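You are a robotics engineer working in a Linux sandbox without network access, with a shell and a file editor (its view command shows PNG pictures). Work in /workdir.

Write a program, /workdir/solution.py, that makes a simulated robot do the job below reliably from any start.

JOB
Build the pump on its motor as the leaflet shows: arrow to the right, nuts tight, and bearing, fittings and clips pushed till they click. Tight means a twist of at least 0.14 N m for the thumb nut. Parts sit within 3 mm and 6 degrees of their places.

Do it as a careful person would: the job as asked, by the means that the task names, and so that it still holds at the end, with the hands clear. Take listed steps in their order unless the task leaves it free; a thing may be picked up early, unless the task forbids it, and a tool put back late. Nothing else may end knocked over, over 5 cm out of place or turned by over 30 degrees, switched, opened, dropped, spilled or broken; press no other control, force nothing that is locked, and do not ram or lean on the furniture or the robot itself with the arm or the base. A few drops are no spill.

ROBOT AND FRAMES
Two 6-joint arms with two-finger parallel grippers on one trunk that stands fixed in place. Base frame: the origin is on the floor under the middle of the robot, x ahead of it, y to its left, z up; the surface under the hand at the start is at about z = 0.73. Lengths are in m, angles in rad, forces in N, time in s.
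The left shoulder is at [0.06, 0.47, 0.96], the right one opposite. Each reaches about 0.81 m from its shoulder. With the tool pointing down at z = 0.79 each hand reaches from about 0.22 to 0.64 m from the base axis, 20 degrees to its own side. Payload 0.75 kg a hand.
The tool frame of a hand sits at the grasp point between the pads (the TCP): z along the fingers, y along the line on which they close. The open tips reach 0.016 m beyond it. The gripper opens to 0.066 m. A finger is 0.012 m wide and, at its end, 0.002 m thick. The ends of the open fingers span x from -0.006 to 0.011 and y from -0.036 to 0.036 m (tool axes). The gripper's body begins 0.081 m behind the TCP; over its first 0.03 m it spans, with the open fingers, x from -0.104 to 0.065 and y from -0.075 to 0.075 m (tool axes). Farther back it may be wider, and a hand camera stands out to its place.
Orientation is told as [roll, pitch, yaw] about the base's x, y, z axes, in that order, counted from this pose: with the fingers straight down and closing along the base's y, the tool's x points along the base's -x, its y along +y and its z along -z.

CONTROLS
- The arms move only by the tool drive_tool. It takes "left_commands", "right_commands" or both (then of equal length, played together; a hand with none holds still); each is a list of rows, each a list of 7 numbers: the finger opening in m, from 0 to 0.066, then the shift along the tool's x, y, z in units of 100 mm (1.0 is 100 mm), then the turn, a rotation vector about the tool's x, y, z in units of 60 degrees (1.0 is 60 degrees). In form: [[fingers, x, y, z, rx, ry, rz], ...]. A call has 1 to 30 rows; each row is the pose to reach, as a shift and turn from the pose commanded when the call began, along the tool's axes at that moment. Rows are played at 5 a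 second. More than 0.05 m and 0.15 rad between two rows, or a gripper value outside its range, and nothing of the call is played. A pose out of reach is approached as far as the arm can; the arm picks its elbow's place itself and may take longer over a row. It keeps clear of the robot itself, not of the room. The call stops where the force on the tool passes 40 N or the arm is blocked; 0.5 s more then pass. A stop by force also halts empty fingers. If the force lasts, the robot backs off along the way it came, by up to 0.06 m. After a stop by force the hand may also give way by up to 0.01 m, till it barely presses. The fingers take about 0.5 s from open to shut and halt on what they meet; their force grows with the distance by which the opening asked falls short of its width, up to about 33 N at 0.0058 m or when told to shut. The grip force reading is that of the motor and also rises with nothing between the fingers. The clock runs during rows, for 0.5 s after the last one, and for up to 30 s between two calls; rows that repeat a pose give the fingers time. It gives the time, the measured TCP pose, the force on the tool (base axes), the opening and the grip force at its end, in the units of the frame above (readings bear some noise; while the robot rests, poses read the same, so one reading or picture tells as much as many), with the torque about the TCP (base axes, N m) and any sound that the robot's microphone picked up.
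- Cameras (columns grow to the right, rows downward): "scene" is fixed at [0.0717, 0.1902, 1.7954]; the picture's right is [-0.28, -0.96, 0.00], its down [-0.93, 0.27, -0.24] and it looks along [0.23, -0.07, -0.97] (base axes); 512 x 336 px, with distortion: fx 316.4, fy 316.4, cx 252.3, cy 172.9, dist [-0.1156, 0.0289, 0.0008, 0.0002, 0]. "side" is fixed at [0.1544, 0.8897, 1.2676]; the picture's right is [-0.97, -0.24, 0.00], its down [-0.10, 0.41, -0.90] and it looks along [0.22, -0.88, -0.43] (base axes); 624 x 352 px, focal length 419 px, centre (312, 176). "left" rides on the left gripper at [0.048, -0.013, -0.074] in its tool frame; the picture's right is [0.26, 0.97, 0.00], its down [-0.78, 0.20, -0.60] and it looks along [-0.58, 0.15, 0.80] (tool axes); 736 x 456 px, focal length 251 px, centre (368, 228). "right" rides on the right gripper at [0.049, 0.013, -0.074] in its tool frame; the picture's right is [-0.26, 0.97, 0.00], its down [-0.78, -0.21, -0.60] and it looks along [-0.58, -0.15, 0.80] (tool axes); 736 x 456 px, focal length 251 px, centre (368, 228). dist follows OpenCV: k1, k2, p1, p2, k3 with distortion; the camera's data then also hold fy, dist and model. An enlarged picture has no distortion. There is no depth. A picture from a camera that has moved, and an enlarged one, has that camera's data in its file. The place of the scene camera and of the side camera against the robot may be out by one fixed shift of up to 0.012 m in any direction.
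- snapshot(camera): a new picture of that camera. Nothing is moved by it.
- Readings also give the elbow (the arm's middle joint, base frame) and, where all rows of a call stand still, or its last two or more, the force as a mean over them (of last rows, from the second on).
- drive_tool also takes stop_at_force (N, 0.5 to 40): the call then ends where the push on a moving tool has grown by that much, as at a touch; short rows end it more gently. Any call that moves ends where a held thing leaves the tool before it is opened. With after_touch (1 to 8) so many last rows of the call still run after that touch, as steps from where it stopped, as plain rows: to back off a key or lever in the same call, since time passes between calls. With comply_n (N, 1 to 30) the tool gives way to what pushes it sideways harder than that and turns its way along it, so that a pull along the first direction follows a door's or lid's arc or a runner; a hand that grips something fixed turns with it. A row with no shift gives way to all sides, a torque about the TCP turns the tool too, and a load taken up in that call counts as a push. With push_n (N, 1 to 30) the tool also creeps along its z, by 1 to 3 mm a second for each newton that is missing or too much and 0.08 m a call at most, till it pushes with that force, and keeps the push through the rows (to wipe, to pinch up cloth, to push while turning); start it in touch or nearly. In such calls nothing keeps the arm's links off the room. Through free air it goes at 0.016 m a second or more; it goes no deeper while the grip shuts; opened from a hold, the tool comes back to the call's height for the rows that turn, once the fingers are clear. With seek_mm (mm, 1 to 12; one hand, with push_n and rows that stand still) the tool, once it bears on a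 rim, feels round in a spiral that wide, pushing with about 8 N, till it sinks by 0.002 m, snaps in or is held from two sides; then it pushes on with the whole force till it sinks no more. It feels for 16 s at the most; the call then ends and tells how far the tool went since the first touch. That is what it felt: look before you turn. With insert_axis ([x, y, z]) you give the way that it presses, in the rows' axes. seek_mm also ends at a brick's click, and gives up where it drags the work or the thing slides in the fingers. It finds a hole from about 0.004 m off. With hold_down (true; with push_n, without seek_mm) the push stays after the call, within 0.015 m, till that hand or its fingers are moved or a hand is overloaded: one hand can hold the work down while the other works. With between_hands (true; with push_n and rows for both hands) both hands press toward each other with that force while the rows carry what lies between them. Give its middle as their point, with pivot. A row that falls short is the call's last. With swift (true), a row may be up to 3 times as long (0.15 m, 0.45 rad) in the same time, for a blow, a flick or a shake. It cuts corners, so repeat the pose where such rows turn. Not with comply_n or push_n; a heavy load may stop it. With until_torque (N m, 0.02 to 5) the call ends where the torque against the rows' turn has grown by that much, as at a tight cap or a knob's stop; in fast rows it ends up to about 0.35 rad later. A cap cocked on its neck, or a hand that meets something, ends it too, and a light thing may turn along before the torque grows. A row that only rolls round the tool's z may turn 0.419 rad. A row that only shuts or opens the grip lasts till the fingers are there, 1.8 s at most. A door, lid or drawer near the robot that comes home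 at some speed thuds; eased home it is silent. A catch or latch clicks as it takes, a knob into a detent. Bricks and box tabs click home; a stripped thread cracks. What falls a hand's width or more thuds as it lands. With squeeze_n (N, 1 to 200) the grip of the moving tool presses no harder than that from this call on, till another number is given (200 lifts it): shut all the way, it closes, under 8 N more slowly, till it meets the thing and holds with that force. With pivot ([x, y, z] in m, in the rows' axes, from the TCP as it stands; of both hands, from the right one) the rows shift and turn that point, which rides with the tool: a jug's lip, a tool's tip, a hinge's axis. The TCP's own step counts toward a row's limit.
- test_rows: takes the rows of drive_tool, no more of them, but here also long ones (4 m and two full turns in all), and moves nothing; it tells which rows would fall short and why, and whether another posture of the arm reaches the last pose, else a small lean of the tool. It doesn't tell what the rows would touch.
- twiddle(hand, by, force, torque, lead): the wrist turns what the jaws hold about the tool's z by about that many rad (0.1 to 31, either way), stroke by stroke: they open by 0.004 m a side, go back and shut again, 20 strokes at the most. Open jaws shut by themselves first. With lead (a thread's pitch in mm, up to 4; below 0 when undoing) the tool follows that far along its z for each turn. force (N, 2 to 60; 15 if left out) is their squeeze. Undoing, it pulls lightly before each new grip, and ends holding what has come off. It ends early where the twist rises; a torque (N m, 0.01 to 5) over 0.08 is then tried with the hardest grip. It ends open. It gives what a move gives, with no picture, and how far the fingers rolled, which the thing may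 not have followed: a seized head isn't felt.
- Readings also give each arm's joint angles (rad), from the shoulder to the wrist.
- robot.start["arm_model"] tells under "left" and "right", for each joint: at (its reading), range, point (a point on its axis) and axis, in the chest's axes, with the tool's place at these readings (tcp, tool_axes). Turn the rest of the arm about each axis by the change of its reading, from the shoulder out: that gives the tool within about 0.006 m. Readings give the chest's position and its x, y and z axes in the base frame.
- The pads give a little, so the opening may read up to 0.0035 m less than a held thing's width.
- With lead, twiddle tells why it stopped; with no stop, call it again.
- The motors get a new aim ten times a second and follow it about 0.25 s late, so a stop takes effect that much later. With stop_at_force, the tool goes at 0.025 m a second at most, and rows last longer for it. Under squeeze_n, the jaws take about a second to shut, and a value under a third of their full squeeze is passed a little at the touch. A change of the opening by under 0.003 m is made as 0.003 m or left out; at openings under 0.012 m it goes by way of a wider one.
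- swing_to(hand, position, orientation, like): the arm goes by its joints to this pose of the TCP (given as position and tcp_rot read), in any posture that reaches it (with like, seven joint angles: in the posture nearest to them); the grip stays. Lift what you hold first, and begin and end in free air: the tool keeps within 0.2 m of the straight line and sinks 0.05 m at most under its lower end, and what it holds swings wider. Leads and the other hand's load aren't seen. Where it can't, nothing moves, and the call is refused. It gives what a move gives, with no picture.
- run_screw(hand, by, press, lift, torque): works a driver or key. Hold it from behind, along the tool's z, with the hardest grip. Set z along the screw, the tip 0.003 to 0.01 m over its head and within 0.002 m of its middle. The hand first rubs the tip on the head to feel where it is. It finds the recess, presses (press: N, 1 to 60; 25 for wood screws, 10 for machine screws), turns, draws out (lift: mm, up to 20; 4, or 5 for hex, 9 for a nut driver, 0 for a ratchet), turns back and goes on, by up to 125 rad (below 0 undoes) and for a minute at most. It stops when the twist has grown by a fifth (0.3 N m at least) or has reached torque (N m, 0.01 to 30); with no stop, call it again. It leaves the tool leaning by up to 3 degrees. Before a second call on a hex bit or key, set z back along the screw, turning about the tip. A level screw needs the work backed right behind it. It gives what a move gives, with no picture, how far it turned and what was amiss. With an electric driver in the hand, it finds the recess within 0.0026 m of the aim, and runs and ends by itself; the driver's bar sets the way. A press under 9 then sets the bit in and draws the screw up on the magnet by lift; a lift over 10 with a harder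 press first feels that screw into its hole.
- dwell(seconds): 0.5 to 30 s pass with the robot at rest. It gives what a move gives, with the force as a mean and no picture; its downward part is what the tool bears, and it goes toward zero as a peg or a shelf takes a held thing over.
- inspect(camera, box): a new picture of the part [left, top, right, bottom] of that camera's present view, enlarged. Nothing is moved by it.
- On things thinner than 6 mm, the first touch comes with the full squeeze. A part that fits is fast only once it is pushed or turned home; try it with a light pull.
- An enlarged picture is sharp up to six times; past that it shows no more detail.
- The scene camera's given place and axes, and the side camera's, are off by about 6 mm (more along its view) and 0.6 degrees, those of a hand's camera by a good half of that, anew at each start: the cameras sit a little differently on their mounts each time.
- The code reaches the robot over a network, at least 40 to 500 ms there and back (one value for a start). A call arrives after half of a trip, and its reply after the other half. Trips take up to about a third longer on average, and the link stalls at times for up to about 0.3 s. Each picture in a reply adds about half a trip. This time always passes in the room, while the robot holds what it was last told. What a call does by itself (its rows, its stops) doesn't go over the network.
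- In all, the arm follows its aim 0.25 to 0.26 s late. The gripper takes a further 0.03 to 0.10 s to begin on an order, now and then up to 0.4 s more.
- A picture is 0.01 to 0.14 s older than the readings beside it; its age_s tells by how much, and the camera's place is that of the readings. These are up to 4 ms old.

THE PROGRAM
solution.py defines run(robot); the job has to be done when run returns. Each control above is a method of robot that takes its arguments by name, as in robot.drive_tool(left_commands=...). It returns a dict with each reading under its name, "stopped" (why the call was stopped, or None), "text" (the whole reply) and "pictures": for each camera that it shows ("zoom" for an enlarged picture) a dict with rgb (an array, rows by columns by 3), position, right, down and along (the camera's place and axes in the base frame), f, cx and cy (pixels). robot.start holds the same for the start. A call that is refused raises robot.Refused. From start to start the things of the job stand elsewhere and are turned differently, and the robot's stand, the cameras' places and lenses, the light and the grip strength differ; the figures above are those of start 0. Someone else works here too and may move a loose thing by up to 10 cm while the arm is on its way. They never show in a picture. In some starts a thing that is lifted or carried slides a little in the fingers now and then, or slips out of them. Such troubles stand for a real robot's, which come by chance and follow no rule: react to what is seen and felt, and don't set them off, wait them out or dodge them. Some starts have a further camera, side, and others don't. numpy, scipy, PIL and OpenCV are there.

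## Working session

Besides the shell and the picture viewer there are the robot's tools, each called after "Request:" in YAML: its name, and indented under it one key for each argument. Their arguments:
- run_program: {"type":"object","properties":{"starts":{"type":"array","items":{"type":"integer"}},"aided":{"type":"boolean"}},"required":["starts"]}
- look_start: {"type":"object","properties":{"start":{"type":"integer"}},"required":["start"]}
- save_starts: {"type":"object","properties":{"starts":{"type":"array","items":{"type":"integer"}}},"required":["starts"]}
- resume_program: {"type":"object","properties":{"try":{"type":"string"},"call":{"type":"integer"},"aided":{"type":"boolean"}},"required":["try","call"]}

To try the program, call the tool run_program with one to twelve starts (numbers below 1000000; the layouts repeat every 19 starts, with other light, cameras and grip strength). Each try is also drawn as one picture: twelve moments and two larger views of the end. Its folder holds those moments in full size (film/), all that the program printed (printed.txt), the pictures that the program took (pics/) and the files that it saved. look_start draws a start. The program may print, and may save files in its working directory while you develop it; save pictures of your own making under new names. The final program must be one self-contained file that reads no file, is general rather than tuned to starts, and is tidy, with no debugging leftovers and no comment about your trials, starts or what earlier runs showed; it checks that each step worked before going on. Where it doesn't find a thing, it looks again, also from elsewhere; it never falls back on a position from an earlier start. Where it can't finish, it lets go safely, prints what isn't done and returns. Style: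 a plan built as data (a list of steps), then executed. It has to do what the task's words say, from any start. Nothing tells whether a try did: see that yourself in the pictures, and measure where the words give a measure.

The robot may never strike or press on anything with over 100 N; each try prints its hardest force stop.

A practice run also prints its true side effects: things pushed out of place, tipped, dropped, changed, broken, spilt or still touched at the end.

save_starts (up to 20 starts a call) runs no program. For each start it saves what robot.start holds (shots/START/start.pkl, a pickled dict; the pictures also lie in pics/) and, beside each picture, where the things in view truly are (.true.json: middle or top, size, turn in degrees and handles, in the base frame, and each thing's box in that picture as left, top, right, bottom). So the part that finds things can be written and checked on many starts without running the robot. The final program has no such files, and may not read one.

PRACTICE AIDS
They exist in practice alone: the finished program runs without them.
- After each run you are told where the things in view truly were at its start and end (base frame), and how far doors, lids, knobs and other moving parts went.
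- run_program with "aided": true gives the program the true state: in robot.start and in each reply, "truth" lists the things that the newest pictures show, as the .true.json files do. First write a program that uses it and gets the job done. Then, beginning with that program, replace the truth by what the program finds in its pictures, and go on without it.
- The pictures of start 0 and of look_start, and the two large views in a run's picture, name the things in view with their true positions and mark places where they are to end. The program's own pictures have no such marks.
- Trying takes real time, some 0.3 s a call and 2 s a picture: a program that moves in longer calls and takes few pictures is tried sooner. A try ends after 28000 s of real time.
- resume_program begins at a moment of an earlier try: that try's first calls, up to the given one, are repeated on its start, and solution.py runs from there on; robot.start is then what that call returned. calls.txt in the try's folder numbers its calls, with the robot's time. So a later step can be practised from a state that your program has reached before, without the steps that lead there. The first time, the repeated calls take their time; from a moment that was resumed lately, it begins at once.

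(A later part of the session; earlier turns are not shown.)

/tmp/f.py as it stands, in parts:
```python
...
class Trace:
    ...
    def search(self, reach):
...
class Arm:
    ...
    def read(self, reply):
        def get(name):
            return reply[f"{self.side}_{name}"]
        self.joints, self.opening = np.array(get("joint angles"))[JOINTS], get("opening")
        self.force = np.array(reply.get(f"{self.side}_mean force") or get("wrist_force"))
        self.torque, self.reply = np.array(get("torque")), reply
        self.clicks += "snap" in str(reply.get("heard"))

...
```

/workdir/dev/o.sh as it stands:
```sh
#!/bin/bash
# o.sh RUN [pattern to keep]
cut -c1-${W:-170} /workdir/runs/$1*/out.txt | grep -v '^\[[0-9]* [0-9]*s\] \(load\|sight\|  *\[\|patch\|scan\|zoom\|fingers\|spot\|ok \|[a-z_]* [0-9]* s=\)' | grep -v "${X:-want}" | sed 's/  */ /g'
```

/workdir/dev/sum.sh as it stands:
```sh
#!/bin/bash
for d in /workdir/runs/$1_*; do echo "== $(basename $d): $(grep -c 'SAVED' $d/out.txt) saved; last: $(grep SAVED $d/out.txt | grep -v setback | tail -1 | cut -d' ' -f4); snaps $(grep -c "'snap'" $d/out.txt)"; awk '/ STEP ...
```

```bash
cd /workdir; dev/sum.sh 051 | sed -n 1,200p | cut -c1-190
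```

```text
== 051_start19: 27 saved; last: clip_2; snaps 5
 <> [118 222s] EXTRA clip [ 457.03 -251.49 733.95]
 <> [118 222s] EXTRA holder [391.46 271.78 731.52]
 <cover > [522 1128s] SETBACK the cover has been moved
 <cover > [596 1332s] SETBACK the cover stands proud of its seat
 <thumb nut 2> [947 2206s] ROBOT drive_tool stopped in row 4 (right hand): the held thing left the tool; the commanded pose is now the measured one []
 <thumb nut 1> [1341 3163s] ROBOT drive_tool stopped in row 5 (left hand): the held thing left the tool; the commanded pose is now the measured one []
 <thumb nut 2> [1373 3271s] ROBOT drive_tool stopped in row 5 (right hand): the held thing left the tool; the commanded pose is now the measured one []
== 051_start20: 5 saved; last: survey; snaps 0
 <> [110 189s] MISSING drive bearing [0.19 0.09 0.74]
 <> [110 189s] EXTRA holder [331.14 140.02 736.4 ]
 <> [110 189s] EXTRA clip [ 412.61 -476.57 733.78]
 <bearing > [165 288s] SETBACK no bearing can be found
 <bearing > [236 385s] SETBACK no bearing can be found
 <bearing > [294 464s] SETBACK no bearing can be found
 <bearing > [355 543s] SETBACK no bearing can be found
 <bearing > [356 544s] FAILED no bearing can be found
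== 051_start21: 25 saved; last: clip_2; snaps 5
 <> [103 188s] EXTRA clip [ 248.41 -124.92 736.79]
 <> [103 188s] EXTRA holder [396.37 417.88 732.75]
 <diaphragm > [181 331s] ROBOT drive_tool stopped in row 3 (left hand): the held thing left the tool; the commanded pose is now the measured one []
== 051_start22: 25 saved; last: clip_2; snaps 5
 <> [109 194s] EXTRA clip [ 485.33 -316.81 735.09]
 <> [109 194s] EXTRA holder [368.1 235.72 737.85]
== 051_start23: 37 saved; last: thumb_nut_4; snaps 1
 <> [95 150s] EXTRA clip [ 458.64 -358.35 732.85]
 <> [95 150s] EXTRA holder [446.29 274.23 733.91]
 <cartridge 2 > [287 486s] SETBACK the cartridge has been moved
 <cover > [490 855s] SETBACK the fingers don't get round the cover
 <thumb nut 4> [1531 3237s] ROBOT drive_tool stopped in row 5 (right hand): the held thing left the tool; the commanded pose is now the measured one []
 <thumb nut 4> [1533 3249s] ROBOT drive_tool stopped in row 9 (right hand): the force on the tool passed its limit at 48 N (the readings are from after the stop); the commanded pose 
 <thumb nut 4> [1533 3249s] SETBACK the hand was stopped beside the thumb nut 4
 <fitting 1 > [1570 3338s] SETBACK the fingers don't get round the fitting
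 <fitting 1 > [1582 3349s] SETBACK the fitting isn't where it was
 <fitting 1 > [1619 3428s] SETBACK out of reach
 <fitting 1 > [1622 3435s] SETBACK out of reach
 <fitting 1 > [1624 3439s] SETBACK out of reach
 <fitting 1 > [1626 3443s] SETBACK out of reach
 <fitting 1 > [1628 3447s] SETBACK out of reach
 <fitting 1 > [1630 3450s] SETBACK out of reach
 <fitting 1 > [1632 3459s] SETBACK out of reach
 <fitting 1 > [1634 3465s] SETBACK out of reach
 <fitting 1 > [1635 3466s] FAILED out of reach
 <fitting 1 > [1638 3482s] ROBOT drive_tool stopped in row 10 (right hand): the force on the tool passed its limit at 63 N (the readings are from after the stop); the commanded pose
 <fitting 1 > [1638 3482s] SETBACK the right arm was stopped on its way
 <fitting 1 > [1640 3486s] ROBOT drive_tool stopped in row 11 (right hand): the force on the tool passed its limit at 46 N (the readings are from after the stop); the commanded pose
 <fitting 1 > [1640 3486s] SETBACK the right arm was stopped on its way
 <fitting 1 > [1642 3488s] ROBOT drive_tool stopped in row 5 (right hand): the force on the tool passed its limit at 44 N (the readings are from after the stop); the commanded pose 
 <fitting 1 > [1642 3488s] SETBACK the right arm was stopped on its way
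== 051_start24: 21 saved; last: cartridge_3; snaps 1
 <> [104 198s] EXTRA clip [ 508.37 -389.51 735.34]
 <> [104 198s] EXTRA holder [401.44 191.06 738.47]
 <cartridge 3 > [365 691s] SETBACK the cartridge has been moved
 <cartridge 4 > [435 880s] SETBACK the cartridge isn't where it was
 <cartridge 4 > [444 950s] SETBACK the cartridge isn't where it was
 <cartridge 4 > [456 977s] SETBACK the cartridge isn't where it was
 <cartridge 4 > [463 1054s] SETBACK the cartridge isn't where it was
 <cartridge 4 > [471 1120s] SETBACK the cartridge isn't where it was
 <cartridge 4 > [484 1215s] ROBOT drive_tool stopped in row 6 (right hand): the force on the tool passed its limit at 47 N (the readings are from after the stop); the commanded pose i
 <cartridge 4 > [486 1233s] SETBACK the cartridge can't be made out in the fingers
 <cartridge 4 > [488 1239s] SETBACK out of reach
 <cartridge 4 > [489 1241s] SETBACK out of reach
 <cartridge 4 > [490 1243s] SETBACK out of reach
 <cartridge 4 > [491 1244s] SETBACK out of reach
 <cartridge 4 > [492 1246s] FAILED out of reach
 <cartridge 4 > [493 1255s] ROBOT drive_tool stopped in row 5 (right hand): the force on the tool passed its limit at 53 N (the readings are from after the stop); the commanded pose i
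 <cartridge 4 > [493 1255s] SETBACK the right arm was stopped on its way
 <cartridge 4 > [495 1258s] ROBOT drive_tool stopped in row 5 (right hand): the force on the tool passed its limit at 48 N (the readings are from after the stop); the commanded pose i
 <cartridge 4 > [495 1258s] SETBACK the right arm was stopped on its way
== 051_start25: 25 saved; last: clip_2; snaps 5
 <> [101 175s] EXTRA clip [ 458.15 -404.03 733.85]
 <> [101 175s] EXTRA holder [386.76 223.89 739.8 ]
== 051_start27: 25 saved; last: clip_2; snaps 5
 <> [102 187s] EXTRA clip [ 385.88 -107.56 733.84]
 <> [102 187s] EXTRA holder [340.65 373.98 733.66]
== 051_start30: 27 saved; last: clip_2; snaps 5
 <> [101 180s] EXTRA holder [340.71 174.31 735.43]
 <> [101 180s] EXTRA clip [ 429.28 -479.61 732.72]
 <cover > [493 931s] SETBACK the cover has been moved
 <fitting 2 > [1197 2757s] SETBACK the fitting 2 doesn't click
== 051_start32: 28 saved; last: clip_2; snaps 5
 <> [116 213s] EXTRA clip [ 521.46 -414.34 736.03]
 <> [116 213s] EXTRA holder [388.32 219.48 738.39]
 <cover > [537 1026s] SETBACK the cover stands proud of its seat
 <thumb nut 1> [675 1333s] SETBACK the fingers don't find the thumb nut 1
 <thumb nut 4> [1277 2803s] SETBACK the fingers don't find the thumb nut 4
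== 051_start33: 35 saved; last: fitting_1; snaps 2
 <> [102 173s] EXTRA clip [348.47 54.75 734.57]
 <> [102 173s] EXTRA holder [336.1 478.07 733.68]
 <diaphragm > [191 334s] SETBACK the diaphragm isn't where it was
 <cartridge 4 > [430 784s] SETBACK the fingers don't get round the cartridge
 <cartridge 4 > [457 825s] SETBACK the cartridge 4 can't be held over its place
 <fitting 2 > [1163 2715s] ROBOT drive_tool stopped in row 5 (left hand): the arm was blocked (hand on something outside); the commanded pose is now the measured one []
 <fitting 2 > [1166 2723s] SETBACK the fitting 2 doesn't click
 <fitting 2 > [1191 2779s] ROBOT drive_tool stopped in row 5 (left hand): the arm was blocked (hand on something outside); the commanded pose is now the measured one []
 <fitting 2 > [1194 2786s] SETBACK the fitting 2 doesn't click
 <fitting 2 > [1221 2846s] ROBOT drive_tool stopped in row 5 (left hand): the arm was blocked (hand on something outside); the commanded pose is now the measured one []
 <fitting 2 > [1224 2853s] SETBACK the fitting 2 doesn't click
 <fitting 2 > [1250 2923s] ROBOT drive_tool stopped in row 5 (left hand): the arm was blocked (hand on something outside); the commanded pose is now the measured one []
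 <fitting 2 > [1253 2932s] SETBACK the fitting 2 doesn't click
 <fitting 2 > [1281 3013s] ROBOT drive_tool stopped in row 5 (left hand): the arm was blocked (hand on something outside); the commanded pose is now the measured one []
 <fitting 2 > [1284 3021s] SETBACK the fitting 2 doesn't click
 <fitting 2 > [1314 3094s] SETBACK the fitting 2 doesn't click
 <fitting 2 > [1349 3168s] SETBACK the fitting 2 doesn't click
 <fitting 2 > [1379 3234s] SETBACK the fitting 2 doesn't click
 <fitting 2 > [1414 3303s] SETBACK the fitting 2 doesn't click
 <fitting 2 > [1441 3359s] ROBOT drive_tool stopped in row 5 (left hand): the arm was blocked (hand on something outside); the commanded pose is now the measured one []
 <fitting 2 > [1444 3363s] SETBACK the fitting 2 doesn't click
 <fitting 2 > [1445 3363s] FAILED the fitting 2 doesn't click
== 051_start36: 25 saved; last: clip_2; snaps 5
 <> [101 183s] EXTRA clip [ 501.94 -373.11 734.82]
 <> [101 183s] EXTRA holder [395.43 221.2 739.91]
```

```bash
cd /workdir; X='want\|mark\|BEND\|twist' W=200 dev/o.sh 051_start33 | awk '/STEP fitting 2/{p=1} p' | head -90
```

```text
[1101 2546s] STEP fitting 2
[1101 2546s] LEG fitting left 105 True 2.4 [ 397.32 -116.95 744.96] 0.0
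[1107 2553s] miss [ 6.52 -10.47 19.84]
[1109 2555s] miss [ 0.57 1.81 -0.58]
[1110 2556s] grip 0.023 32.9
[1112 2559s] held [-0.37 -2.19 -1.55 0.07 0.54 -0.34] [ 0.16 -0.65 -2.28 -0.4 0.92 -0.87]
[1115 2573s] J [-0.3 1.3 27.5 -0.4 -0.2 -0.4] F [-0. -0. 1.] [([0.409, 0.143, 0.874], 0.0, 90), ([0.41, 0.286, 0.876], 2.0, 89)]
[1117 2576s] J [ 0.9 -0.2 16.9 -0.5 0.3 -0. ] F [ 0. 0. -0.] [([0.409, 0.143, 0.874], 0.0, 90), ([0.408, 0.275, 0.874], 3.0, 89)]
[1119 2578s] J [ 0.2 1.3 14.5 0.1 0. 0.1] F [ 0. 0. -0.] [([0.409, 0.143, 0.874], 0.0, 90), ([0.409, 0.273, 0.875], 1.0, 89)]
[1121 2581s] J [ 0.4 0.7 15. -0.1 -0. 0.1] F [-1. 0. -0.] [([0.409, 0.143, 0.874], 0.0, 90), ([0.41, 0.273, 0.875], 1.0, 89)]
[1123 2586s] J [-0.2 0.4 6.6 0.1 -0.2 0. ] F [-0. 0. -3.] [([0.409, 0.143, 0.874], 0.0, 90), ([0.41, 0.265, 0.875], 1.0, 89)]
[1125 2595s] J [-0.4 0.3 1.8 -0.2 -0.1 0.1] F [-2. 2. -2.] [([0.409, 0.143, 0.874], 0.0, 90), ([0.41, 0.26, 0.875], 2.0, 89)]
[1127 2602s] J [-0.7 0.1 0.1 -0.1 -0.1 -0.1] F [ 1. 7. -2.] [([0.409, 0.143, 0.874], 0.0, 90), ([0.41, 0.259, 0.874], 1.0, 89)]
[1129 2610s] J [-0.6 0.5 0. 0.1 -0. -0. ] F [ 1. 13. -1.] [([0.409, 0.143, 0.874], 0.0, 90), ([0.41, 0.259, 0.874], 1.0, 89)]
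[1131 2618s] J [-0.8 0.4 0.1 0.2 0.1 -0.1] F [-3. 18. -5.] [([0.409, 0.143, 0.874], 0.0, 90), ([0.41, 0.259, 0.874], 1.0, 89)]
[1133 2626s] J [-0.6 0.3 -0.6 -0.2 0.1 -0.1] F [-3. 20. -6.] [([0.409, 0.143, 0.874], 0.0, 90), ([0.41, 0.258, 0.874], 1.0, 89)]
[1135 2633s] J [-0.7 0.3 -1.2 0.3 0.4 0.1] F [ -2. 25. -10.] [([0.409, 0.143, 0.874], 0.0, 90), ([0.41, 0.258, 0.874], 1.0, 89)]
[1139 2642s] CHECK fitting 2 [-0.41 0.41 -0.11 0.08 0.38 0.21]
[1139 2643s] PUSH left -22.5 0.0175
[1145 2655s] tip [-3.82 1.34 5.52]
[1147 2656s] tip [0.12 0.5 1.57]
[1151 2669s] read [ 0.26 -0.5 -3.84]
[1152 2670s] pushed 7 [-0.16 8.41 -0.11] [ 0.36 -0.42 -3.62]
[1153 2677s] read [ 0.85 -0.77 -3.76]
[1154 2678s] pushed 12 [ 0.71 10.65 -0.27] [ 0.82 -0.78 -3.67]
[1155 2686s] read [ 0.82 -0.8 -3.69]
[1156 2687s] pushed 16 [-0.4 14.04 -0.31] [ 0.95 -0.94 -3.62]
[1157 2694s] read [ 3.14 -1.57 -3.77]
[1158 2695s] pushed 20 [ 1.04 19.84 -0.37] [ 2.68 -1.36 -3.82]
[1159 2701s] read [ 1.06 -1.14 -4.55]
[1160 2702s] pushed 24 [ 0.64 21.19 -0.44] [ 1.69 -1.25 -3.96]
[1161 2708s] read [ 2.25 -1.15 -3.99]
[1162 2709s] pushed 28 [-0.07 25.42 -1.13] [ 2.11 -1.31 -3.95]
[1163 2715s] ROBOT drive_tool stopped in row 5 (left hand): the arm was blocked (hand on something outside); the commanded pose is now the measured one []
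[1163 2715s] read [ 2.39 -1.28 -2.33]
[1166 2723s] CHECK fitting 2 [-0.99 0.38 1.7 -0.16 -0.2 -0.18]
[1166 2723s] SETBACK the fitting 2 doesn't click
[1167 2723s] SAVED setback4 call 1167 clock None
[1168 2724s] CHECK fitting 2 [-1.02 0.35 1.67 -0.24 -0.15 -0.17]
[1168 2725s] PUSH left -22.5 0.0175
[1173 2730s] tip [ 0.76 -1.8 2.65]
[1175 2732s] tip [-0.6 0.4 2.4]
[1179 2742s] read [ 1.12 0.28 -5.22]
[1180 2743s] pushed 7 [-0.3 6.64 -0.62] [ 1.05 0.3 -5.17]
[1181 2748s] read [ 0.65 0.08 -5.26]
[1182 2749s] pushed 12 [ 0.11 11.12 -0.8 ] [ 0.69 -0.05 -5.24]
[1183 2754s] read [ 0.86 -1.03 -5.53]
[1184 2755s] pushed 16 [-0.18 15.01 -0.12] [ 0.71 -0.85 -5.44]
[1185 2761s] read [ 1.23 -1.19 -5.58]
[1186 2762s] pushed 20 [ 0.18 18.01 -0.37] [ 1.29 -1.32 -5.48]
[1187 2767s] read [ 1.21 -1.34 -6.07]
[1188 2768s] pushed 24 [ 0.95 20.13 -0.76] [ 1.29 -1.32 -5.73]
[1189 2773s] read [ 0.96 -1.1 -5.69]
[1190 2774s] pushed 28 [-0.11 23.27 -0.4 ] [ 0.99 -1.22 -5.58]
[1191 2779s] ROBOT drive_tool stopped in row 5 (left hand): the arm was blocked (hand on something outside); the commanded pose is now the measured one []
[1191 2779s] read [ 2.94 -2.05 -3.99]
[1194 2786s] CHECK fitting 2 [-1.01 0.37 1.81 -0.15 -0.27 -0.13]
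[1194 2786s] SETBACK the fitting 2 doesn't click
[1195 2787s] SAVED setback5 call 1195 clock None
[1196 2788s] CHECK fitting 2 [-1.03 0.37 1.75 -0.11 -0.3 -0.16]
[1196 2788s] PUSH left -22.5 0.0175
[1201 2794s] tip [ 0.77 -1.76 3.51]
[1203 2795s] tip [1.22 0.07 1.35]
[1205 2797s] tip [ 0.22 -0.65 1.24]
[1209 2807s] read [ 0.21 -0.01 -5.11]
[1210 2808s] pushed 7 [-0.51 6.06 0.08] [ 0.16 0.14 -5.13]
[1211 2813s] read [ 0.19 -0.44 -5.58]
[1212 2814s] pushed 12 [-0.66 11.36 -0.14] [ 0.25 -0.47 -5.43]
[1213 2819s] read [ 0.91 -0.83 -5.47]
[1214 2820s] pushed 16 [-0.34 13.91 -0.57] [ 0.53 -0.73 -5.5 ]
[1215 2825s] read [ 1.25 -1.29 -5.85]
[1216 2826s] pushed 20 [ 1.31 19.28 -0.85] [ 1.32 -1.33 -5.64]
[1217 2832s] read [ 1.75 -0.91 -6.2 ]
[1218 2833s] pushed 24 [ 0.08 22.41 -0.35] [ 1.96 -0.97 -5.78]
[1219 2838s] read [ 2.2 -0.65 -5.71]
[1220 2839s] pushed 28 [-1.33 25.16 0.14] [ 1.94 -0.76 -5.71]
[1221 2846s] ROBOT drive_tool stopped in row 5 (left hand): the arm was blocked (hand on something outside); the commanded pose is now the measured one []
[1221 2846s] read [ 2.78 -1.82 -4.22]
[1224 2853s] CHECK fitting 2 [-1.01 0.28 1.73 -0.16 -0.15 -0.13]
[1224 2853s] SETBACK the fitting 2 doesn't click
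[1225 2854s] SAVED setback6 call 1225 clock None
[1227 2856s] CHECK fitting 2 [-0.86 0.43 1.59 -0.02 -0.34 -0.18]
[1227 2856s] PUSH left -22.5 0.0175
[1232 2862s] tip [ 2.34 -0.85 3.25]
[1234 2864s] tip [ 1.03 -0.28 2.07]
[1238 2876s] read [ 0.56 -0.76 -5.25]
[1239 2877s] pushed 7 [-0.13 7.66 -0.17] [ 0.77 -0.88 -5.09]
[1240 2884s] read [ 0.53 -1.21 -5.21]
[1241 2885s] pushed 12 [-0.4 11.07 -0.66] [ 0.52 -1.38 -5.2 ]
[1242 2891s] read [ 0.36 -1.04 -5.75]
```

```bash
cd /workdir; cat > dev/t65.py <<'E'
import glob,re,os
for d in sorted(glob.glob('/workdir/runs/0[45][0-9]_*')):
    f=d+'/out.txt'
    if not os.path.exists(f): continue
    L=open(f).read().split('\n'); step=None; out=[]
    for i,l in enumerate(L):
        m=re.search(r'STEP (.*)',l)
        if m: step=m.group(1); n=0; mode='grip'; side=''
        if ' LEG ' in l: side=('left' if ' left ' in l else 'right')[0]
        if ' PUSH ' in l: mode='push'; side=('left' if ' left ' in l else 'right')[0]
        if "'snap'" in l:
            prev=[x for x in L[max(0,i-12):i] if 'BEND' in x][-1:]
            F=re.search(r'F \[(.*?)\]',prev[0]).group(1) if prev else ''
            import numpy as np
            out.append(f"{step[:3]}{step[-1]} {side}{mode[0]} {np.abs(np.array(F.split(),float)).max() if F else 0:.0f}")
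    if out: print(os.path.basename(d),' | '.join(out))
E
python3 dev/t65.py; X='want\|mark\|twist' W=200 dev/o.sh 051_start33 | awk '/STEP fitting 1/{p=1} p' | head -50
```

```text
044_start0 beag rg 15 | fit1 rg 17 | fit2 lg 10 | cli1 rg 9
044_start12 beag lg 20
046_start23 beag lg 10
046_start34 beag rg 12 | fit1 rg 15 | fit2 rg 21 | cli1 rg 15 | cli2 rg 16
050_start23 beag lg 12
050_start26 beag rp 17 | fit1 rg 12 | fit2 lg 17 | cli1 rg 18 | cli2 rg 14
050_start28 beag lg 17 | fit1 lg 15 | fit2 lg 15 | cli1 lg 16 | cli2 lg 18
050_start31 beag lg 16 | fit1 lg 25 | fit2 lg 20 | cli1 lg 20 | cli2 lg 19
051_start19 beag rg 16 | fit1 rg 13 | fit2 lg 16 | cli1 rg 16 | cli2 lg 17
051_start21 beag lg 18 | fit1 lg 18 | fit2 lg 9 | cli1 lg 18 | cli2 lg 16
051_start22 beag lg 7 | fit1 rg 12 | fit2 lg 15 | cli1 rg 15 | cli2 lg 19
051_start23 beag lg 11
051_start24 beag lg 22
051_start25 beag lp 16 | fit1 rg 18 | fit2 lg 19 | cli1 rg 13 | cli2 rp 17
051_start27 beag rg 21 | fit1 lg 17 | fit2 lg 16 | cli1 lg 11 | cli2 lg 12
051_start30 beag lg 17 | fit1 rg 15 | fit2 lp 14 | cli1 rg 11 | cli2 rg 17
051_start32 beag lg 19 | fit1 rg 16 | fit2 lg 22 | cli1 rg 17 | cli2 rg 16
051_start33 beag lg 16 | fit1 lg 15
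051_start36 beag lg 19 | fit1 rg 14 | fit2 lg 16 | cli1 rg 9 | cli2 lp 11
[1066 2471s] STEP fitting 1
[1066 2471s] LEG fitting left 90 True 0.62 [345.41 620.91 745.64] 0.0
[1072 2478s] miss [ -2.03 -14.54 21.57]
[1074 2480s] miss [-1.35 -1.08 0.01]
[1075 2481s] grip 0.023 33.0
[1077 2483s] held [ 0.11 0.71 0.05 0.96 0.32 -0.16] [-1.24 -0.17 -0.01 1.2 0.49 0.3 ]
[1081 2498s] J [ 4.6 0.6 25. -0.7 0.4 -0.8] F [-1. 1. -0.] [([0.414, 0.119, 0.875], 2.0, 89)]
[1083 2500s] J [-0. -0.9 29.4 -0.5 -0. -0.1] F [ 1. -2. 0.] [([0.409, 0.114, 0.873], 1.0, 89)]
[1085 2502s] J [ 0.5 -0.2 17.2 -0.6 -0.2 -0.1] F [-0. 0. -0.] [([0.41, 0.126, 0.874], 1.0, 89)]
[1087 2506s] J [ 0.2 -0.5 6.2 -0.1 -0.2 0. ] F [ 1. -0. 0.] [([0.409, 0.137, 0.874], -1.0, 90)]
[1089 2512s] J [-0.1 -0.8 1.4 -0.9 -0.4 0.1] F [ 2. -2. -0.] [([0.409, 0.142, 0.874], 0.0, 90)]
[1090 2518s] BEND [-32. 12. 8. -25. 14. 9.] tau [-3.05 0.51 2.01 -1.29 1.45 0.02] F [ 0. -8.7 -0.3] [-0.27 -0.03 -0.03]
[1091 2519s] J [-0.7 -0.6 1.2 -0.4 -0.3 -0.1] F [ 0. -9. -0.] [([0.409, 0.142, 0.874], -2.0, 91)]
[1092 2524s] BEND [-52. 19. 15. -37. 25. 7.] tau [-4.29 2.06 4.16 -1.79 2.42 -0.01] F [ 1.5 -13.8 2.3] [-0.31 -0.01 0. ]
[1093 2525s] J [-0.4 -0.6 1.4 0.1 -0.3 -0. ] F [ 2. -14. 2.] [([0.409, 0.142, 0.873], -2.0, 91)]
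[1094 2531s] BEND [-68. 18. 22. -41. 27. 5.] tau [-5.26 2.75 4.5 -2.16 2.4 -0.05] F [ -0.2 -15.1 3.7] [-0.33 -0.05 0.04]
[1095 2532s] J [-0.1 -1.1 1.2 -0.7 -0.8 -0. ] F [ -0. -15. 4.] [([0.409, 0.142, 0.873], -2.0, 91)]
[1096 2538s] ROBOT drive_tool None [('heard', 'snap')]
[1096 2538s] BEND [-80. 19. 26. -55. 29. 9.] tau [-7.02 4.35 5.89 -2.88 2.73 0.01] F [ -1.4 -18.9 6.9] [-0.38 0.07 -0.02]
[1100 2545s] CHECK fitting 1 [-0.04 0.03 -0.02 -0.28 -0.65 -0.03]
[1101 2546s] SAVED fitting_1 call 1101 clock None
[1101 2546s] STEP fitting 2
[1101 2546s] LEG fitting left 105 True 2.4 [ 397.32 -116.95 744.96] 0.0
[1107 2553s] miss [ 6.52 -10.47 19.84]
[1109 2555s] miss [ 0.57 1.81 -0.58]
[1110 2556s] grip 0.023 32.9
[1112 2559s] held [-0.37 -2.19 -1.55 0.07 0.54 -0.34] [ 0.16 -0.65 -2.28 -0.4 0.92 -0.87]
[1115 2573s] J [-0.3 1.3 27.5 -0.4 -0.2 -0.4] F [-0. -0. 1.] [([0.409, 0.143, 0.874], 0.0, 90), ([0.41, 0.286, 0.876], 2.0, 89)]
[1117 2576s] J [ 0.9 -0.2 16.9 -0.5 0.3 -0. ] F [ 0. 0. -0.] [([0.409, 0.143, 0.874], 0.0, 90), ([0.408, 0.275, 0.874], 3.0, 89)]
[1119 2578s] J [ 0.2 1.3 14.5 0.1 0. 0.1] F [ 0. 0. -0.] [([0.409, 0.143, 0.874], 0.0, 90), ([0.409, 0.273, 0.875], 1.0, 89)]
[1121 2581s] J [ 0.4 0.7 15. -0.1 -0. 0.1] F [-1. 0. -0.] [([0.409, 0.143, 0.874], 0.0, 90), ([0.41, 0.273, 0.875], 1.0, 89)]
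[1123 2586s] J [-0.2 0.4 6.6 0.1 -0.2 0. ] F [-0. 0. -3.] [([0.409, 0.143, 0.874], 0.0, 90), ([0.41, 0.265, 0.875], 1.0, 89)]
[1125 2595s] J [-0.4 0.3 1.8 -0.2 -0.1 0.1] F [-2. 2. -2.] [([0.409, 0.143, 0.874], 0.0, 90), ([0.41, 0.26, 0.875], 2.0, 89)]
[1126 2601s] BEND [ 30. -12. -7. 17. -12. -0.] tau [ 2.51 -0.97 -1.54 1.06 -0.8 0.04] F [ 1.1 6.6 -1.5] [ 0.16 0.03 -0.03]
[1127 2602s] J [-0.7 0.1 0.1 -0.1 -0.1 -0.1] F [ 1. 7. -2.] [([0.409, 0.143, 0.874], 0.0, 90), ([0.41, 0.259, 0.874], 1.0, 89)]
[1128 2608s] BEND [ 52. -15. -16. 33. -20. -1.] tau [ 4.82 -1.29 -3.03 1.98 -1.85 -0.03] F [ 0.7 13.2 -1.4] [0.3 0. 0.04]
[1129 2610s] J [-0.6 0.5 0. 0.1 -0. -0. ] F [ 1. 13. -1.] [([0.409, 0.143, 0.874], 0.0, 90), ([0.41, 0.259, 0.874], 1.0, 89)]
[1130 2616s] BEND [ 70. -17. -20. 41. -24. 1.] tau [ 5.66 -3.07 -5.68 2.13 -2.86 0.08] F [-2.6 18.1 -4.7] [ 0.32 -0.01 -0.07]
[1131 2618s] J [-0.8 0.4 0.1 0.2 0.1 -0.1] F [-3. 18. -5.] [([0.409, 0.143, 0.874], 0.0, 90), ([0.41, 0.259, 0.874], 1.0, 89)]
[1132 2624s] BEND [ 85. -17. -23. 50. -30. -1.] tau [ 6.51 -3.74 -6.53 2.44 -3.21 0.05] F [-2.6 20.5 -6. ] [ 0.4 -0.01 -0.04]
[1133 2626s] J [-0.6 0.3 -0.6 -0.2 0.1 -0.1] F [-3. 20. -6.] [([0.409, 0.143, 0.874], 0.0, 90), ([0.41, 0.258, 0.874], 1.0, 89)]
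[1134 2632s] BEND [100. -21. -23. 61. -39. -5.] tau [ 8.29 -5.31 -7.98 3.08 -3.45 0.01] F [-1.7 24.9 -9.8] [ 0.37 -0.14 -0.03]
[1135 2633s] J [-0.7 0.3 -1.2 0.3 0.4 0.1] F [ -2. 25. -10.] [([0.409, 0.143, 0.874], 0.0, 90), ([0.41, 0.258, 0.874], 1.0, 89)]
[1139 2642s] CHECK fitting 2 [-0.41 0.41 -0.11 0.08 0.38 0.21]
[1139 2643s] PUSH left -22.5 0.0175
[1145 2655s] tip [-3.82 1.34 5.52]
[1147 2656s] tip [0.12 0.5 1.57]
[1151 2669s] read [ 0.26 -0.5 -3.84]
[1152 2670s] pushed 7 [-0.16 8.41 -0.11] [ 0.36 -0.42 -3.62]
[1152 2670s] BEND [31. -2. 2. 8. 4. -5.] tau [ 2.9 -0.07 -0.15 0.44 0.62 0.01] F [-0.2 8.4 -0.1] [ 0.07 -0.01 0.01]
```

```bash
cd /workdir; X='want\|mark\|twist' W=200 dev/o.sh 051_start30 | awk '/STEP fitting 2/{p=1} p' | head -90; grep -h "push_n" -l dev/*.py runs/*/calls.txt | head
```

```text
[1121 2575s] STEP fitting 2
[1121 2575s] LEG fitting left -82 True 1.02 [470.44 338.64 744.5 ] 0.0
[1128 2586s] miss [ 3.46 12.12 20.45]
[1130 2588s] miss [ 0.19 -1.02 -0.79]
[1131 2590s] grip 0.0228 32.7
[1133 2592s] held [-0.17 0.89 -0.84 0.53 -0.25 -0.1 ] [ 0.02 -0.1 -1.62 0.45 -0.22 -0.17]
[1136 2602s] J [ 0.9 -1.1 27.2 -0.1 -0.2 0. ] F [-1. 2. 0.] [([0.409, -0.015, 0.876], -179.0, 90), ([0.409, -0.157, 0.874], 0.0, 90)]
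[1138 2605s] J [-0.2 1.7 14.1 -0.1 0. 0.3] F [ 2. -2. -0.] [([0.41, -0.028, 0.873], -180.0, 90), ([0.409, -0.157, 0.874], 0.0, 90)]
[1140 2608s] J [-0. 1.1 17.2 0.2 0.4 -0. ] F [-0. 1. -0.] [([0.41, -0.026, 0.874], -180.0, 89), ([0.409, -0.157, 0.874], 0.0, 90)]
[1142 2610s] J [ 0.1 2.2 13.4 -0.4 -0.1 0. ] F [ 1. -2. -0.] [([0.41, -0.029, 0.873], -180.0, 90), ([0.409, -0.157, 0.874], 0.0, 90)]
[1144 2613s] J [ 0.1 -0.8 16. 0.3 -0.1 -0.1] F [-1. 2. 1.] [([0.408, -0.026, 0.876], -179.0, 89), ([0.409, -0.157, 0.874], 0.0, 90)]
[1146 2619s] J [-0.4 0.1 5.3 0.2 -0.2 0.2] F [ 2. -0. -1.] [([0.409, -0.037, 0.874], -179.0, 90), ([0.409, -0.157, 0.874], 0.0, 90)]
[1148 2627s] J [ 0. 0.4 1.1 0.3 -0.1 0.2] F [-2. 3. -1.] [([0.409, -0.041, 0.874], -179.0, 90), ([0.409, -0.157, 0.874], 0.0, 90)]
[1149 2633s] BEND [ 34. -18. -8. 4. -23. 3.] tau [ 2.78 -1.32 -1.84 0.48 -1.41 0.04] F [ 1.2 6. -1.2] [0.25 0. 0.1 ]
[1150 2635s] J [-0. 0.6 0.9 0.1 -0.1 0.3] F [ 1. 6. -1.] [([0.409, -0.041, 0.874], -180.0, 90), ([0.409, -0.157, 0.874], 0.0, 90)]
[1151 2641s] BEND [ 54. -20. -15. 6. -31. 4.] tau [ 4.4 -3.56 -4.2 0.42 -2.63 0.01] F [ 0.7 11.6 -4.3] [0.23 0.03 0.11]
[1152 2642s] J [-0. 0.3 1. 0. -0.1 0.3] F [ 1. 12. -4.] [([0.409, -0.041, 0.874], -180.0, 90), ([0.409, -0.157, 0.874], 0.0, 90)]
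[1153 2648s] BEND [ 70. -22. -19. 9. -38. 3.] tau [ 5.74 -4.28 -4.8 0.7 -3.08 0.04] F [ 2.3 12.9 -5.1] [0.43 0.06 0.19]
[1154 2649s] J [-0.1 0.4 0.6 -0. -0.2 0.4] F [ 2. 13. -5.] [([0.409, -0.041, 0.874], -180.0, 90), ([0.409, -0.157, 0.874], 0.0, 90)]
[1155 2657s] BEND [ 86. -19. -29. 15. -39. 1.] tau [ 6.59 -3.46 -4.84 0.94 -3.49 0.08] F [ 2.2 15.7 -3.5] [0.41 0.06 0.13]
[1156 2658s] J [ 0.1 0.4 0.4 -0.2 -0.2 0.2] F [ 2. 16. -3.] [([0.409, -0.041, 0.874], -180.0, 90), ([0.409, -0.157, 0.874], 0.0, 90)]
[1157 2664s] BEND [102. -22. -34. 19. -48. -1.] tau [ 7.61 -4.83 -6.03 0.99 -4.04 0.03] F [ 2.5 18. -5.5] [0.42 0.01 0.2 ]
[1158 2666s] J [ 0. 0.7 0.3 0.2 -0.2 0.2] F [ 3. 18. -6.] [([0.409, -0.041, 0.874], -180.0, 90), ([0.409, -0.157, 0.874], 0.0, 90)]
[1170 2694s] CHECK fitting 2 [ 0.05 -0.33 2.09 -1.31 -2.84 0.99]
[1170 2695s] PUSH left -22.5 0.0175
[1176 2705s] tip [-0.02 -0.71 3.58]
[1180 2716s] read [-1.43 -0.33 -4.38]
[1181 2717s] pushed 7 [-0.98 6.57 -1.11] [-1.73 -0.63 -4.52]
[1181 2717s] BEND [ 30. -3. -17. 10. 4. 4.] tau [ 1.86 -1. -1.53 0.68 0.02 0.04] F [-1. 6.6 -1.1] [ 0.04 -0.06 0.02]
[1182 2724s] read [-0.6 -4.21 -5.49]
[1183 2725s] pushed 12 [ 0.55 11.19 -1.3 ] [-0.58 -4.16 -5.42]
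[1183 2725s] BEND [ 51. -8. -17. 7. 6. 9.] tau [ 4.22 -1.29 -2.05 0.87 0.27 0. ] F [ 0.6 11.2 -1.3] [ 0.06 0. -0.04]
[1184 2730s] read [-0.54 -6.1 -6.2 ]
[1185 2731s] pushed 16 [ 0.67 13.75 -1.11] [-0.6 -6.38 -6.15]
[1185 2731s] BEND [ 69. -9. -16. 15. 5. 6.] tau [ 5.21 -1.29 -2.36 1.03 0.31 0.01] F [ 0.7 13.8 -1.1] [ 0.12 -0.02 -0.03]
[1197 2757s] CHECK fitting 2 [-0.14 -0.44 2.87 -1.09 -2.56 1.17]
[1197 2757s] SETBACK the fitting 2 doesn't click
[1198 2757s] SAVED setback2 call 1198 clock None
[1199 2758s] CHECK fitting 2 [-0.39 -0.35 2.83 -0.95 -2.48 1.62]
[1199 2758s] PUSH left -22.5 0.0175
[1204 2765s] tip [ 1.76 -0.51 4.44]
[1206 2767s] tip [-2.69 0.71 0.81]
[1208 2768s] tip [-0.26 -0.08 1.77]
[1212 2779s] read [-0.55 -0.58 -5.6 ]
[1213 2780s] pushed 7 [ 1.14 6.01 -1.65] [-0.56 -0.93 -5.5 ]
[1213 2780s] BEND [ 31. -7. -12. 7. 3. 0.] tau [ 2.63 -1.21 -1.25 0.58 0.36 0.02] F [ 1.1 6. -1.6] [ 0.05 -0.01 -0.06]
[1214 2785s] read [-1.07 -2.22 -5.74]
[1215 2786s] pushed 12 [ 0.51 10.02 -1.38] [-0.9 -1.91 -5.62]
[1215 2786s] BEND [ 52. -10. -19. 11. 1. 2.] tau [ 3.77 -1.26 -1.88 0.81 0.25 0.02] F [ 0.5 10. -1.4] [ 0.04 -0.02 -0.03]
[1216 2791s] read [-1.44 -4.31 -6.3 ]
[1217 2792s] pushed 16 [ 0.32 13.93 -1.01] [-1.43 -4.46 -6.33]
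[1217 2792s] BEND [ 68. -10. -17. 19. 1. -4.] tau [ 5.11 -1.3 -2.44 1. 0.2 -0.05] F [ 0.3 13.9 -1. ] [0.08 0.04 0. ]
[1218 2798s] ROBOT drive_tool None [('heard', 'snap')]
[1218 2798s] read [-1.04 -5.68 -7.31]
[1224 2809s] CHECK fitting 2 [-0.71 -0.07 0.39 -0.35 -0.51 1.61]
[1225 2810s] SAVED fitting_2 call 1225 clock None
[1225 2810s] STEP clip 1
[1225 2811s] LEG clip right 52 [[ 0. 0. 1. ]
 [ 0.35 -0.26 0.73]] 4.4 [ 429.28 -479.61 732.72] 0.0
[1232 2821s] miss [-18.41 -0.77 18.58]
[1234 2823s] miss [0.69 0.5 0.93]
[1235 2824s] grip 0.027 33.0
[1237 2827s] held [ 0.19 -0.19 -0.07 -0.43 0.36 0.22] [ 0.95 0.22 0.77 -0.42 0.59 -0.01]
[1243 2844s] LEG clip right 0 True 1.09 [ 345.25 -262.74 747.09] 0.0
[1250 2854s] miss [-1.99 -1.66 24.5 ]
[1252 2856s] miss [-1.07 -1.07 0.25]
[1253 2857s] grip 0.0122 33.6
[1255 2860s] held [ 0.52 0.35 -0.37 1.58 0.65 0.05] [-0.66 -0.75 -0.12 1.63 0.43 0.43]
[1257 2868s] J [-1.9 -1.3 43.1 -0.1 2. -0.4] F [-0. -0. -1.] [([0.409, -0.141, 0.926], 90.0, 1)]
[1259 2871s] J [ 2. -1.2 17.1 -0.5 -0.1 -0. ] F [ 1. 1. -0.] [([0.412, -0.14, 0.9], 91.0, 3)]
[1261 2874s] J [-1.8 0.4 18.4 -0.1 -0. 0.2] F [-1. 0. -0.] [([0.408, -0.139, 0.901], 91.0, 3)]
[1263 2876s] J [-1.9 2.5 17.5 0.2 0.4 0. ] F [ 1. 0. -0.] [([0.408, -0.137, 0.9], 91.0, 3)]
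[1265 2879s] J [ 0.3 -1. 18.1 0.1 -0.2 -0.1] F [-0. -1. -0.] [([0.41, -0.141, 0.901], 91.0, 3)]
[1267 2885s] J [ 0.6 0.9 10.7 0.5 -0.2 0.3] F [-2. -1. 1.] [([0.411, -0.139, 0.894], 91.0, 3)]
[1269 2893s] J [-0.9 0.5 8.3 0. 0.5 0.1] F [-0. -0. 0.] [([0.409, -0.139, 0.891], 90.0, 2)]
[1271 2903s] J [-1. 0.5 0.1 -0.3 0.5 0. ] F [0. 0. 2.] [([0.409, -0.139, 0.883], 90.0, 2)]
[1272 2911s] BEND [-1. 21. 21. -1. -8. 0.] tau [-0.13 5.27 3.14 0.04 0.06 -0. ] F [-0.5 -0.1 10.9] [0.04 0.05 0. ]
[1273 2913s] J [-0.9 0.2 -0.5 -0.3 0.3 -0. ] F [-0. -0. 11.] [([0.409, -0.139, 0.883], 90.0, 3)]
[1274 2920s] ROBOT drive_tool None [('heard', 'snap')]
[1274 2920s] BEND [-2. 38. 21. 0. 0. -2.] tau [-0.06 7.78 5.01 0.07 0.27 -0.03] F [ 0.6 0.8 16.3] [-0.02 0.2 -0.03]
[1278 2929s] CHECK clip 1 [ 0.13 0.04 -2.43 0.4 0.77 0.69]
[1279 2930s] SAVED clip_1 call 1279 clock None
[1279 2930s] STEP clip 2
[1279 2933s] LEG clip right 98 [[ 0.87 -0.5 0. ]
 [ 0.33 -0.26 0.74]] 6.64 [ 408.65 -325.4 733.73] 0.0
[1290 2953s] miss [ 3.45 0.87 24.99]
[1292 2956s] miss [ 0.75 1.55 -0. ]
[1293 2957s] grip 0.027 32.3
[1295 2961s] held [ 0.18 -1.44 -0.27 -0.04 0.07 -0.04] [ 0.92 0.11 -0.34 -0.51 0.22 -0. ]
[1301 2979s] LEG clip right 52 [[ 0. 0. 1. ]
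```

```bash
cd /workdir; X='want\|mark\|twist\|read' W=200 dev/o.sh 051_start33 | awk '/^\[1157 /{p=1} p' | head -14;  X='want\|mark\|twist\|read' W=200 dev/o.sh 051_start33 | awk '/^\[1285 /{p=1} p' | grep -v BEND | head -75; sed -n '1158,1168p' runs/051_start33/calls.txt | cut -c1-400
```

```text
[1285 3022s] SAVED setback8 call 1285 clock None
[1286 3023s] CHECK fitting 2 [-0.99 0.45 1.67 -0.18 -0.21 -0.15]
[1286 3023s] PUSH left -22.5 0.0175
[1291 3031s] tip [0.64 0.04 4.18]
[1293 3033s] tip [-0.38 0.62 0.29]
[1298 3040s] pushed 7 [-0.44 6.62 -0.62] [-1.38 -1.83 -5.21]
[1300 3047s] pushed 12 [-1.48 9.73 0.21] [ 0.28 -1.55 -5.27]
[1302 3054s] pushed 16 [ 0.38 14.91 -0.83] [ 0.85 -1.96 -5.41]
[1304 3061s] pushed 20 [-0.9 17.23 0.28] [ 0.52 -2.13 -5.42]
[1306 3070s] pushed 24 [ 0.25 20.7 -0.44] [ 0.87 -2.27 -5.63]
[1308 3078s] pushed 28 [ 1.4 24.49 -0.54] [ 1.07 -2.44 -5.64]
[1310 3087s] pushed 32 [ 1.11 27.01 -0.7 ] [ 1.18 -2.52 -5.44]
[1314 3094s] CHECK fitting 2 [-0.67 0.45 -0.9 -0.07 -1.57 0.03]
[1314 3094s] SETBACK the fitting 2 doesn't click
[1315 3095s] SAVED setback9 call 1315 clock None
[1317 3096s] CHECK fitting 2 [-1.08 0.59 2.01 -0.09 -0.1 -0.34]
[1317 3097s] PUSH left -22.5 0.0175
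[1322 3103s] tip [ 9.91 4.93 27.19]
[1324 3105s] tip [2.78 1.09 9.74]
[1326 3107s] tip [1.46 0.4 3.31]
[1328 3109s] tip [1.24 0.28 2.4 ]
[1333 3117s] pushed 7 [-0.12 4.99 -0.28] [-1.55 0.79 -5.49]
[1335 3125s] pushed 12 [-0.06 10.58 -0.03] [-1.24 0.55 -5.62]
[1337 3131s] pushed 16 [-0.14 13.62 -0.03] [-0.87 0.6 -5.68]
[1339 3138s] pushed 20 [ 0.02 17.26 -0.76] [ 0.19 0.73 -5.99]
[1341 3145s] pushed 24 [-0.11 21.02 -0.24] [-0.49 0.49 -5.92]
[1343 3152s] pushed 28 [ 0.11 23.62 0.19] [-0.22 -0.13 -6.03]
[1345 3159s] pushed 32 [-0.21 26.87 0.11] [-0.11 -0.21 -5.94]
[1349 3168s] CHECK fitting 2 [-0.98 0.44 1.7 -0.15 -0.17 -0.15]
[1349 3168s] SETBACK the fitting 2 doesn't click
[1350 3168s] SAVED setback10 call 1350 clock None
[1351 3169s] CHECK fitting 2 [-0.98 0.44 1.67 -0.14 -0.19 -0.12]
[1351 3170s] PUSH left -22.5 0.0175
[1356 3176s] tip [0.81 0.34 4.14]
[1358 3178s] tip [-0.03 0.9 1.05]
[1363 3185s] pushed 7 [0.07 6.88 0.34] [-0.31 -1.34 -5.17]
[1365 3192s] pushed 12 [ 0.34 10.21 0.3 ] [ 0.68 -1.55 -5.28]
[1367 3199s] pushed 16 [-0.24 12.72 0.35] [ 0.64 -1.74 -5.44]
[1369 3205s] pushed 20 [ 0.13 15.98 0.16] [ 0.71 -1.46 -5.36]
[1371 3212s] pushed 24 [-1.03 20.45 0.61] [ 1.1 -1.89 -5.54]
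[1373 3218s] pushed 28 [-0.71 22.96 0.09] [ 1.2 -2.01 -5.92]
[1375 3225s] pushed 32 [-0.97 27.09 0.08] [ 1.18 -2.33 -5.75]
[1379 3234s] CHECK fitting 2 [-1.12 0.56 1.53 -0.04 -0.12 -0.06]
[1379 3234s] SETBACK the fitting 2 doesn't click
[1380 3234s] SAVED setback11 call 1380 clock None
[1382 3236s] CHECK fitting 2 [-0.89 0.49 2.98 -0.15 -0.29 0. ]
[1382 3236s] PUSH left -22.5 0.0175
[1387 3243s] tip [ 7.79 6.92 28.63]
[1389 3246s] tip [ 2.65 3.44 11.82]
[1391 3247s] tip [0.92 1.7 3.46]
[1393 3249s] tip [-0.06 0.41 1.54]
[1398 3255s] pushed 7 [ 1.49 1.88 -0.46] [-2.06 -0.17 -6.19]
[1400 3262s] pushed 12 [0.11 9.18 0.7 ] [-2.02 -0.16 -6.43]
[1402 3268s] pushed 16 [ 1.16 12.07 1.08] [-2.06 -0.19 -6.44]
[1404 3275s] pushed 20 [ 0.44 14.07 -0.95] [-2.18 -0.54 -6.75]
[1406 3282s] pushed 24 [ 0.04 18.56 -1.48] [-1.95 -0.24 -6.75]
[1408 3288s] pushed 28 [-0.75 21.95 -0.73] [-1.83 -0.39 -7.12]
[1410 3295s] pushed 32 [-2.22 26.98 2.29] [-1.8 -0.34 -6.93]
[1414 3303s] CHECK fitting 2 [-0.97 0.37 1.74 -0.17 -0.21 -0.15]
[1414 3303s] SETBACK the fitting 2 doesn't click
[1415 3303s] SAVED setback12 call 1415 clock None
[1416 3304s] CHECK fitting 2 [-0.96 0.4 1.68 -0.17 -0.22 -0.11]
[1416 3304s] PUSH left -22.5 0.0175
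[1421 3314s] tip [-0.38 1.07 7.03]
[1423 3315s] tip [0.17 1.66 3.16]
[1425 3317s] tip [-0.22 0.16 2.29]
[1430 3324s] pushed 7 [-0.13 7.38 0.22] [ 0.87 0.82 -5.26]
[1432 3330s] pushed 12 [-0.2 10.72 0.23] [ 1.13 0.57 -5.32]
[1434 3336s] pushed 16 [ 1.25 14.4 -0.47] [ 1.72 0.6 -5.42]
[1436 3341s] pushed 20 [ 1.22 19.77 -0.68] [ 2.1 0.22 -5.75]
[1438 3347s] pushed 24 [ 0.95 21.58 -1.04] [ 1.25 0.47 -5.56]
[1440 3353s] pushed 28 [-0.14 24.8 -0.26] [ 0.97 -0.05 -5.53]
[1441 3359s] ROBOT drive_tool stopped in row 5 (left hand): the arm was blocked (hand on something outside); the commanded pose is now the measured one []
[1444 3363s] CHECK fitting 2 [-0.99 0.47 1.61 -0.17 -0.22 -0.06]
[1444 3363s] SETBACK the fitting 2 doesn't click
1158 2196.6 s inspect
1159 2198.4 s drive_tool
1160 2198.6 s inspect
1161 2200.5 s drive_tool
1162 2200.6 s inspect
1163 2202.6 s drive_tool
1164 2204.1 s drive_tool
1165 2206.4 s drive_tool
1166 2206.5 s inspect
1167 2206.9 s inspect
1168 2207.2 s inspect
```

```bash
cd /workdir; ls runs/051_start33 | head -30; ls runs | tail -20; sed -n '1126,1140p' runs/051_start33/calls.txt; grep -c . runs/051_start33/calls.txt; head -c 600 runs/051_start33/printed.txt; grep -h "heard\|sound" -r runs/051_start*/out.txt | sed 's/^\[[^]]*\] *//' | cut -c1-80 | sort | uniq -c
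```

```text
calls.txt
film
film.png
fits
out.txt
pics
printed.txt
solution.py
state_bearing.pkl
state_bearing_housing.pkl
state_cartridge_1.pkl
state_cartridge_2.pkl
state_cartridge_3.pkl
state_cartridge_4.pkl
state_cover.pkl
state_diaphragm.pkl
state_fitting_1.pkl
state_setback1.pkl
state_setback10.pkl
state_setback11.pkl
state_setback12.pkl
state_setback13.pkl
state_setback2.pkl
state_setback3.pkl
state_setback4.pkl
state_setback5.pkl
state_setback6.pkl
state_setback7.pkl
state_setback8.pkl
state_setback9.pkl
046_start34
047_start23
048_start23
049_start23
050_start23
050_start26
050_start28
050_start31
051_start19
051_start20
051_start21
051_start22
051_start23
051_start24
051_start25
051_start27
051_start30
051_start32
051_start33
051_start36
1126 2151.3 s drive_tool
1127 2151.6 s inspect
1128 2153.6 s drive_tool
1129 2153.7 s inspect
1130 2155.7 s drive_tool
1131 2155.9 s inspect
1132 2157.8 s drive_tool
1133 2158.0 s inspect
1134 2159.9 s drive_tool
1135 2160.1 s inspect
1136 2161.6 s drive_tool
1137 2163.1 s drive_tool
1138 2165.3 s drive_tool
1139 2165.5 s inspect
1140 2167.5 s drive_tool
1448
     44 ROBOT drive_tool None [('heard', 'snap')]
```

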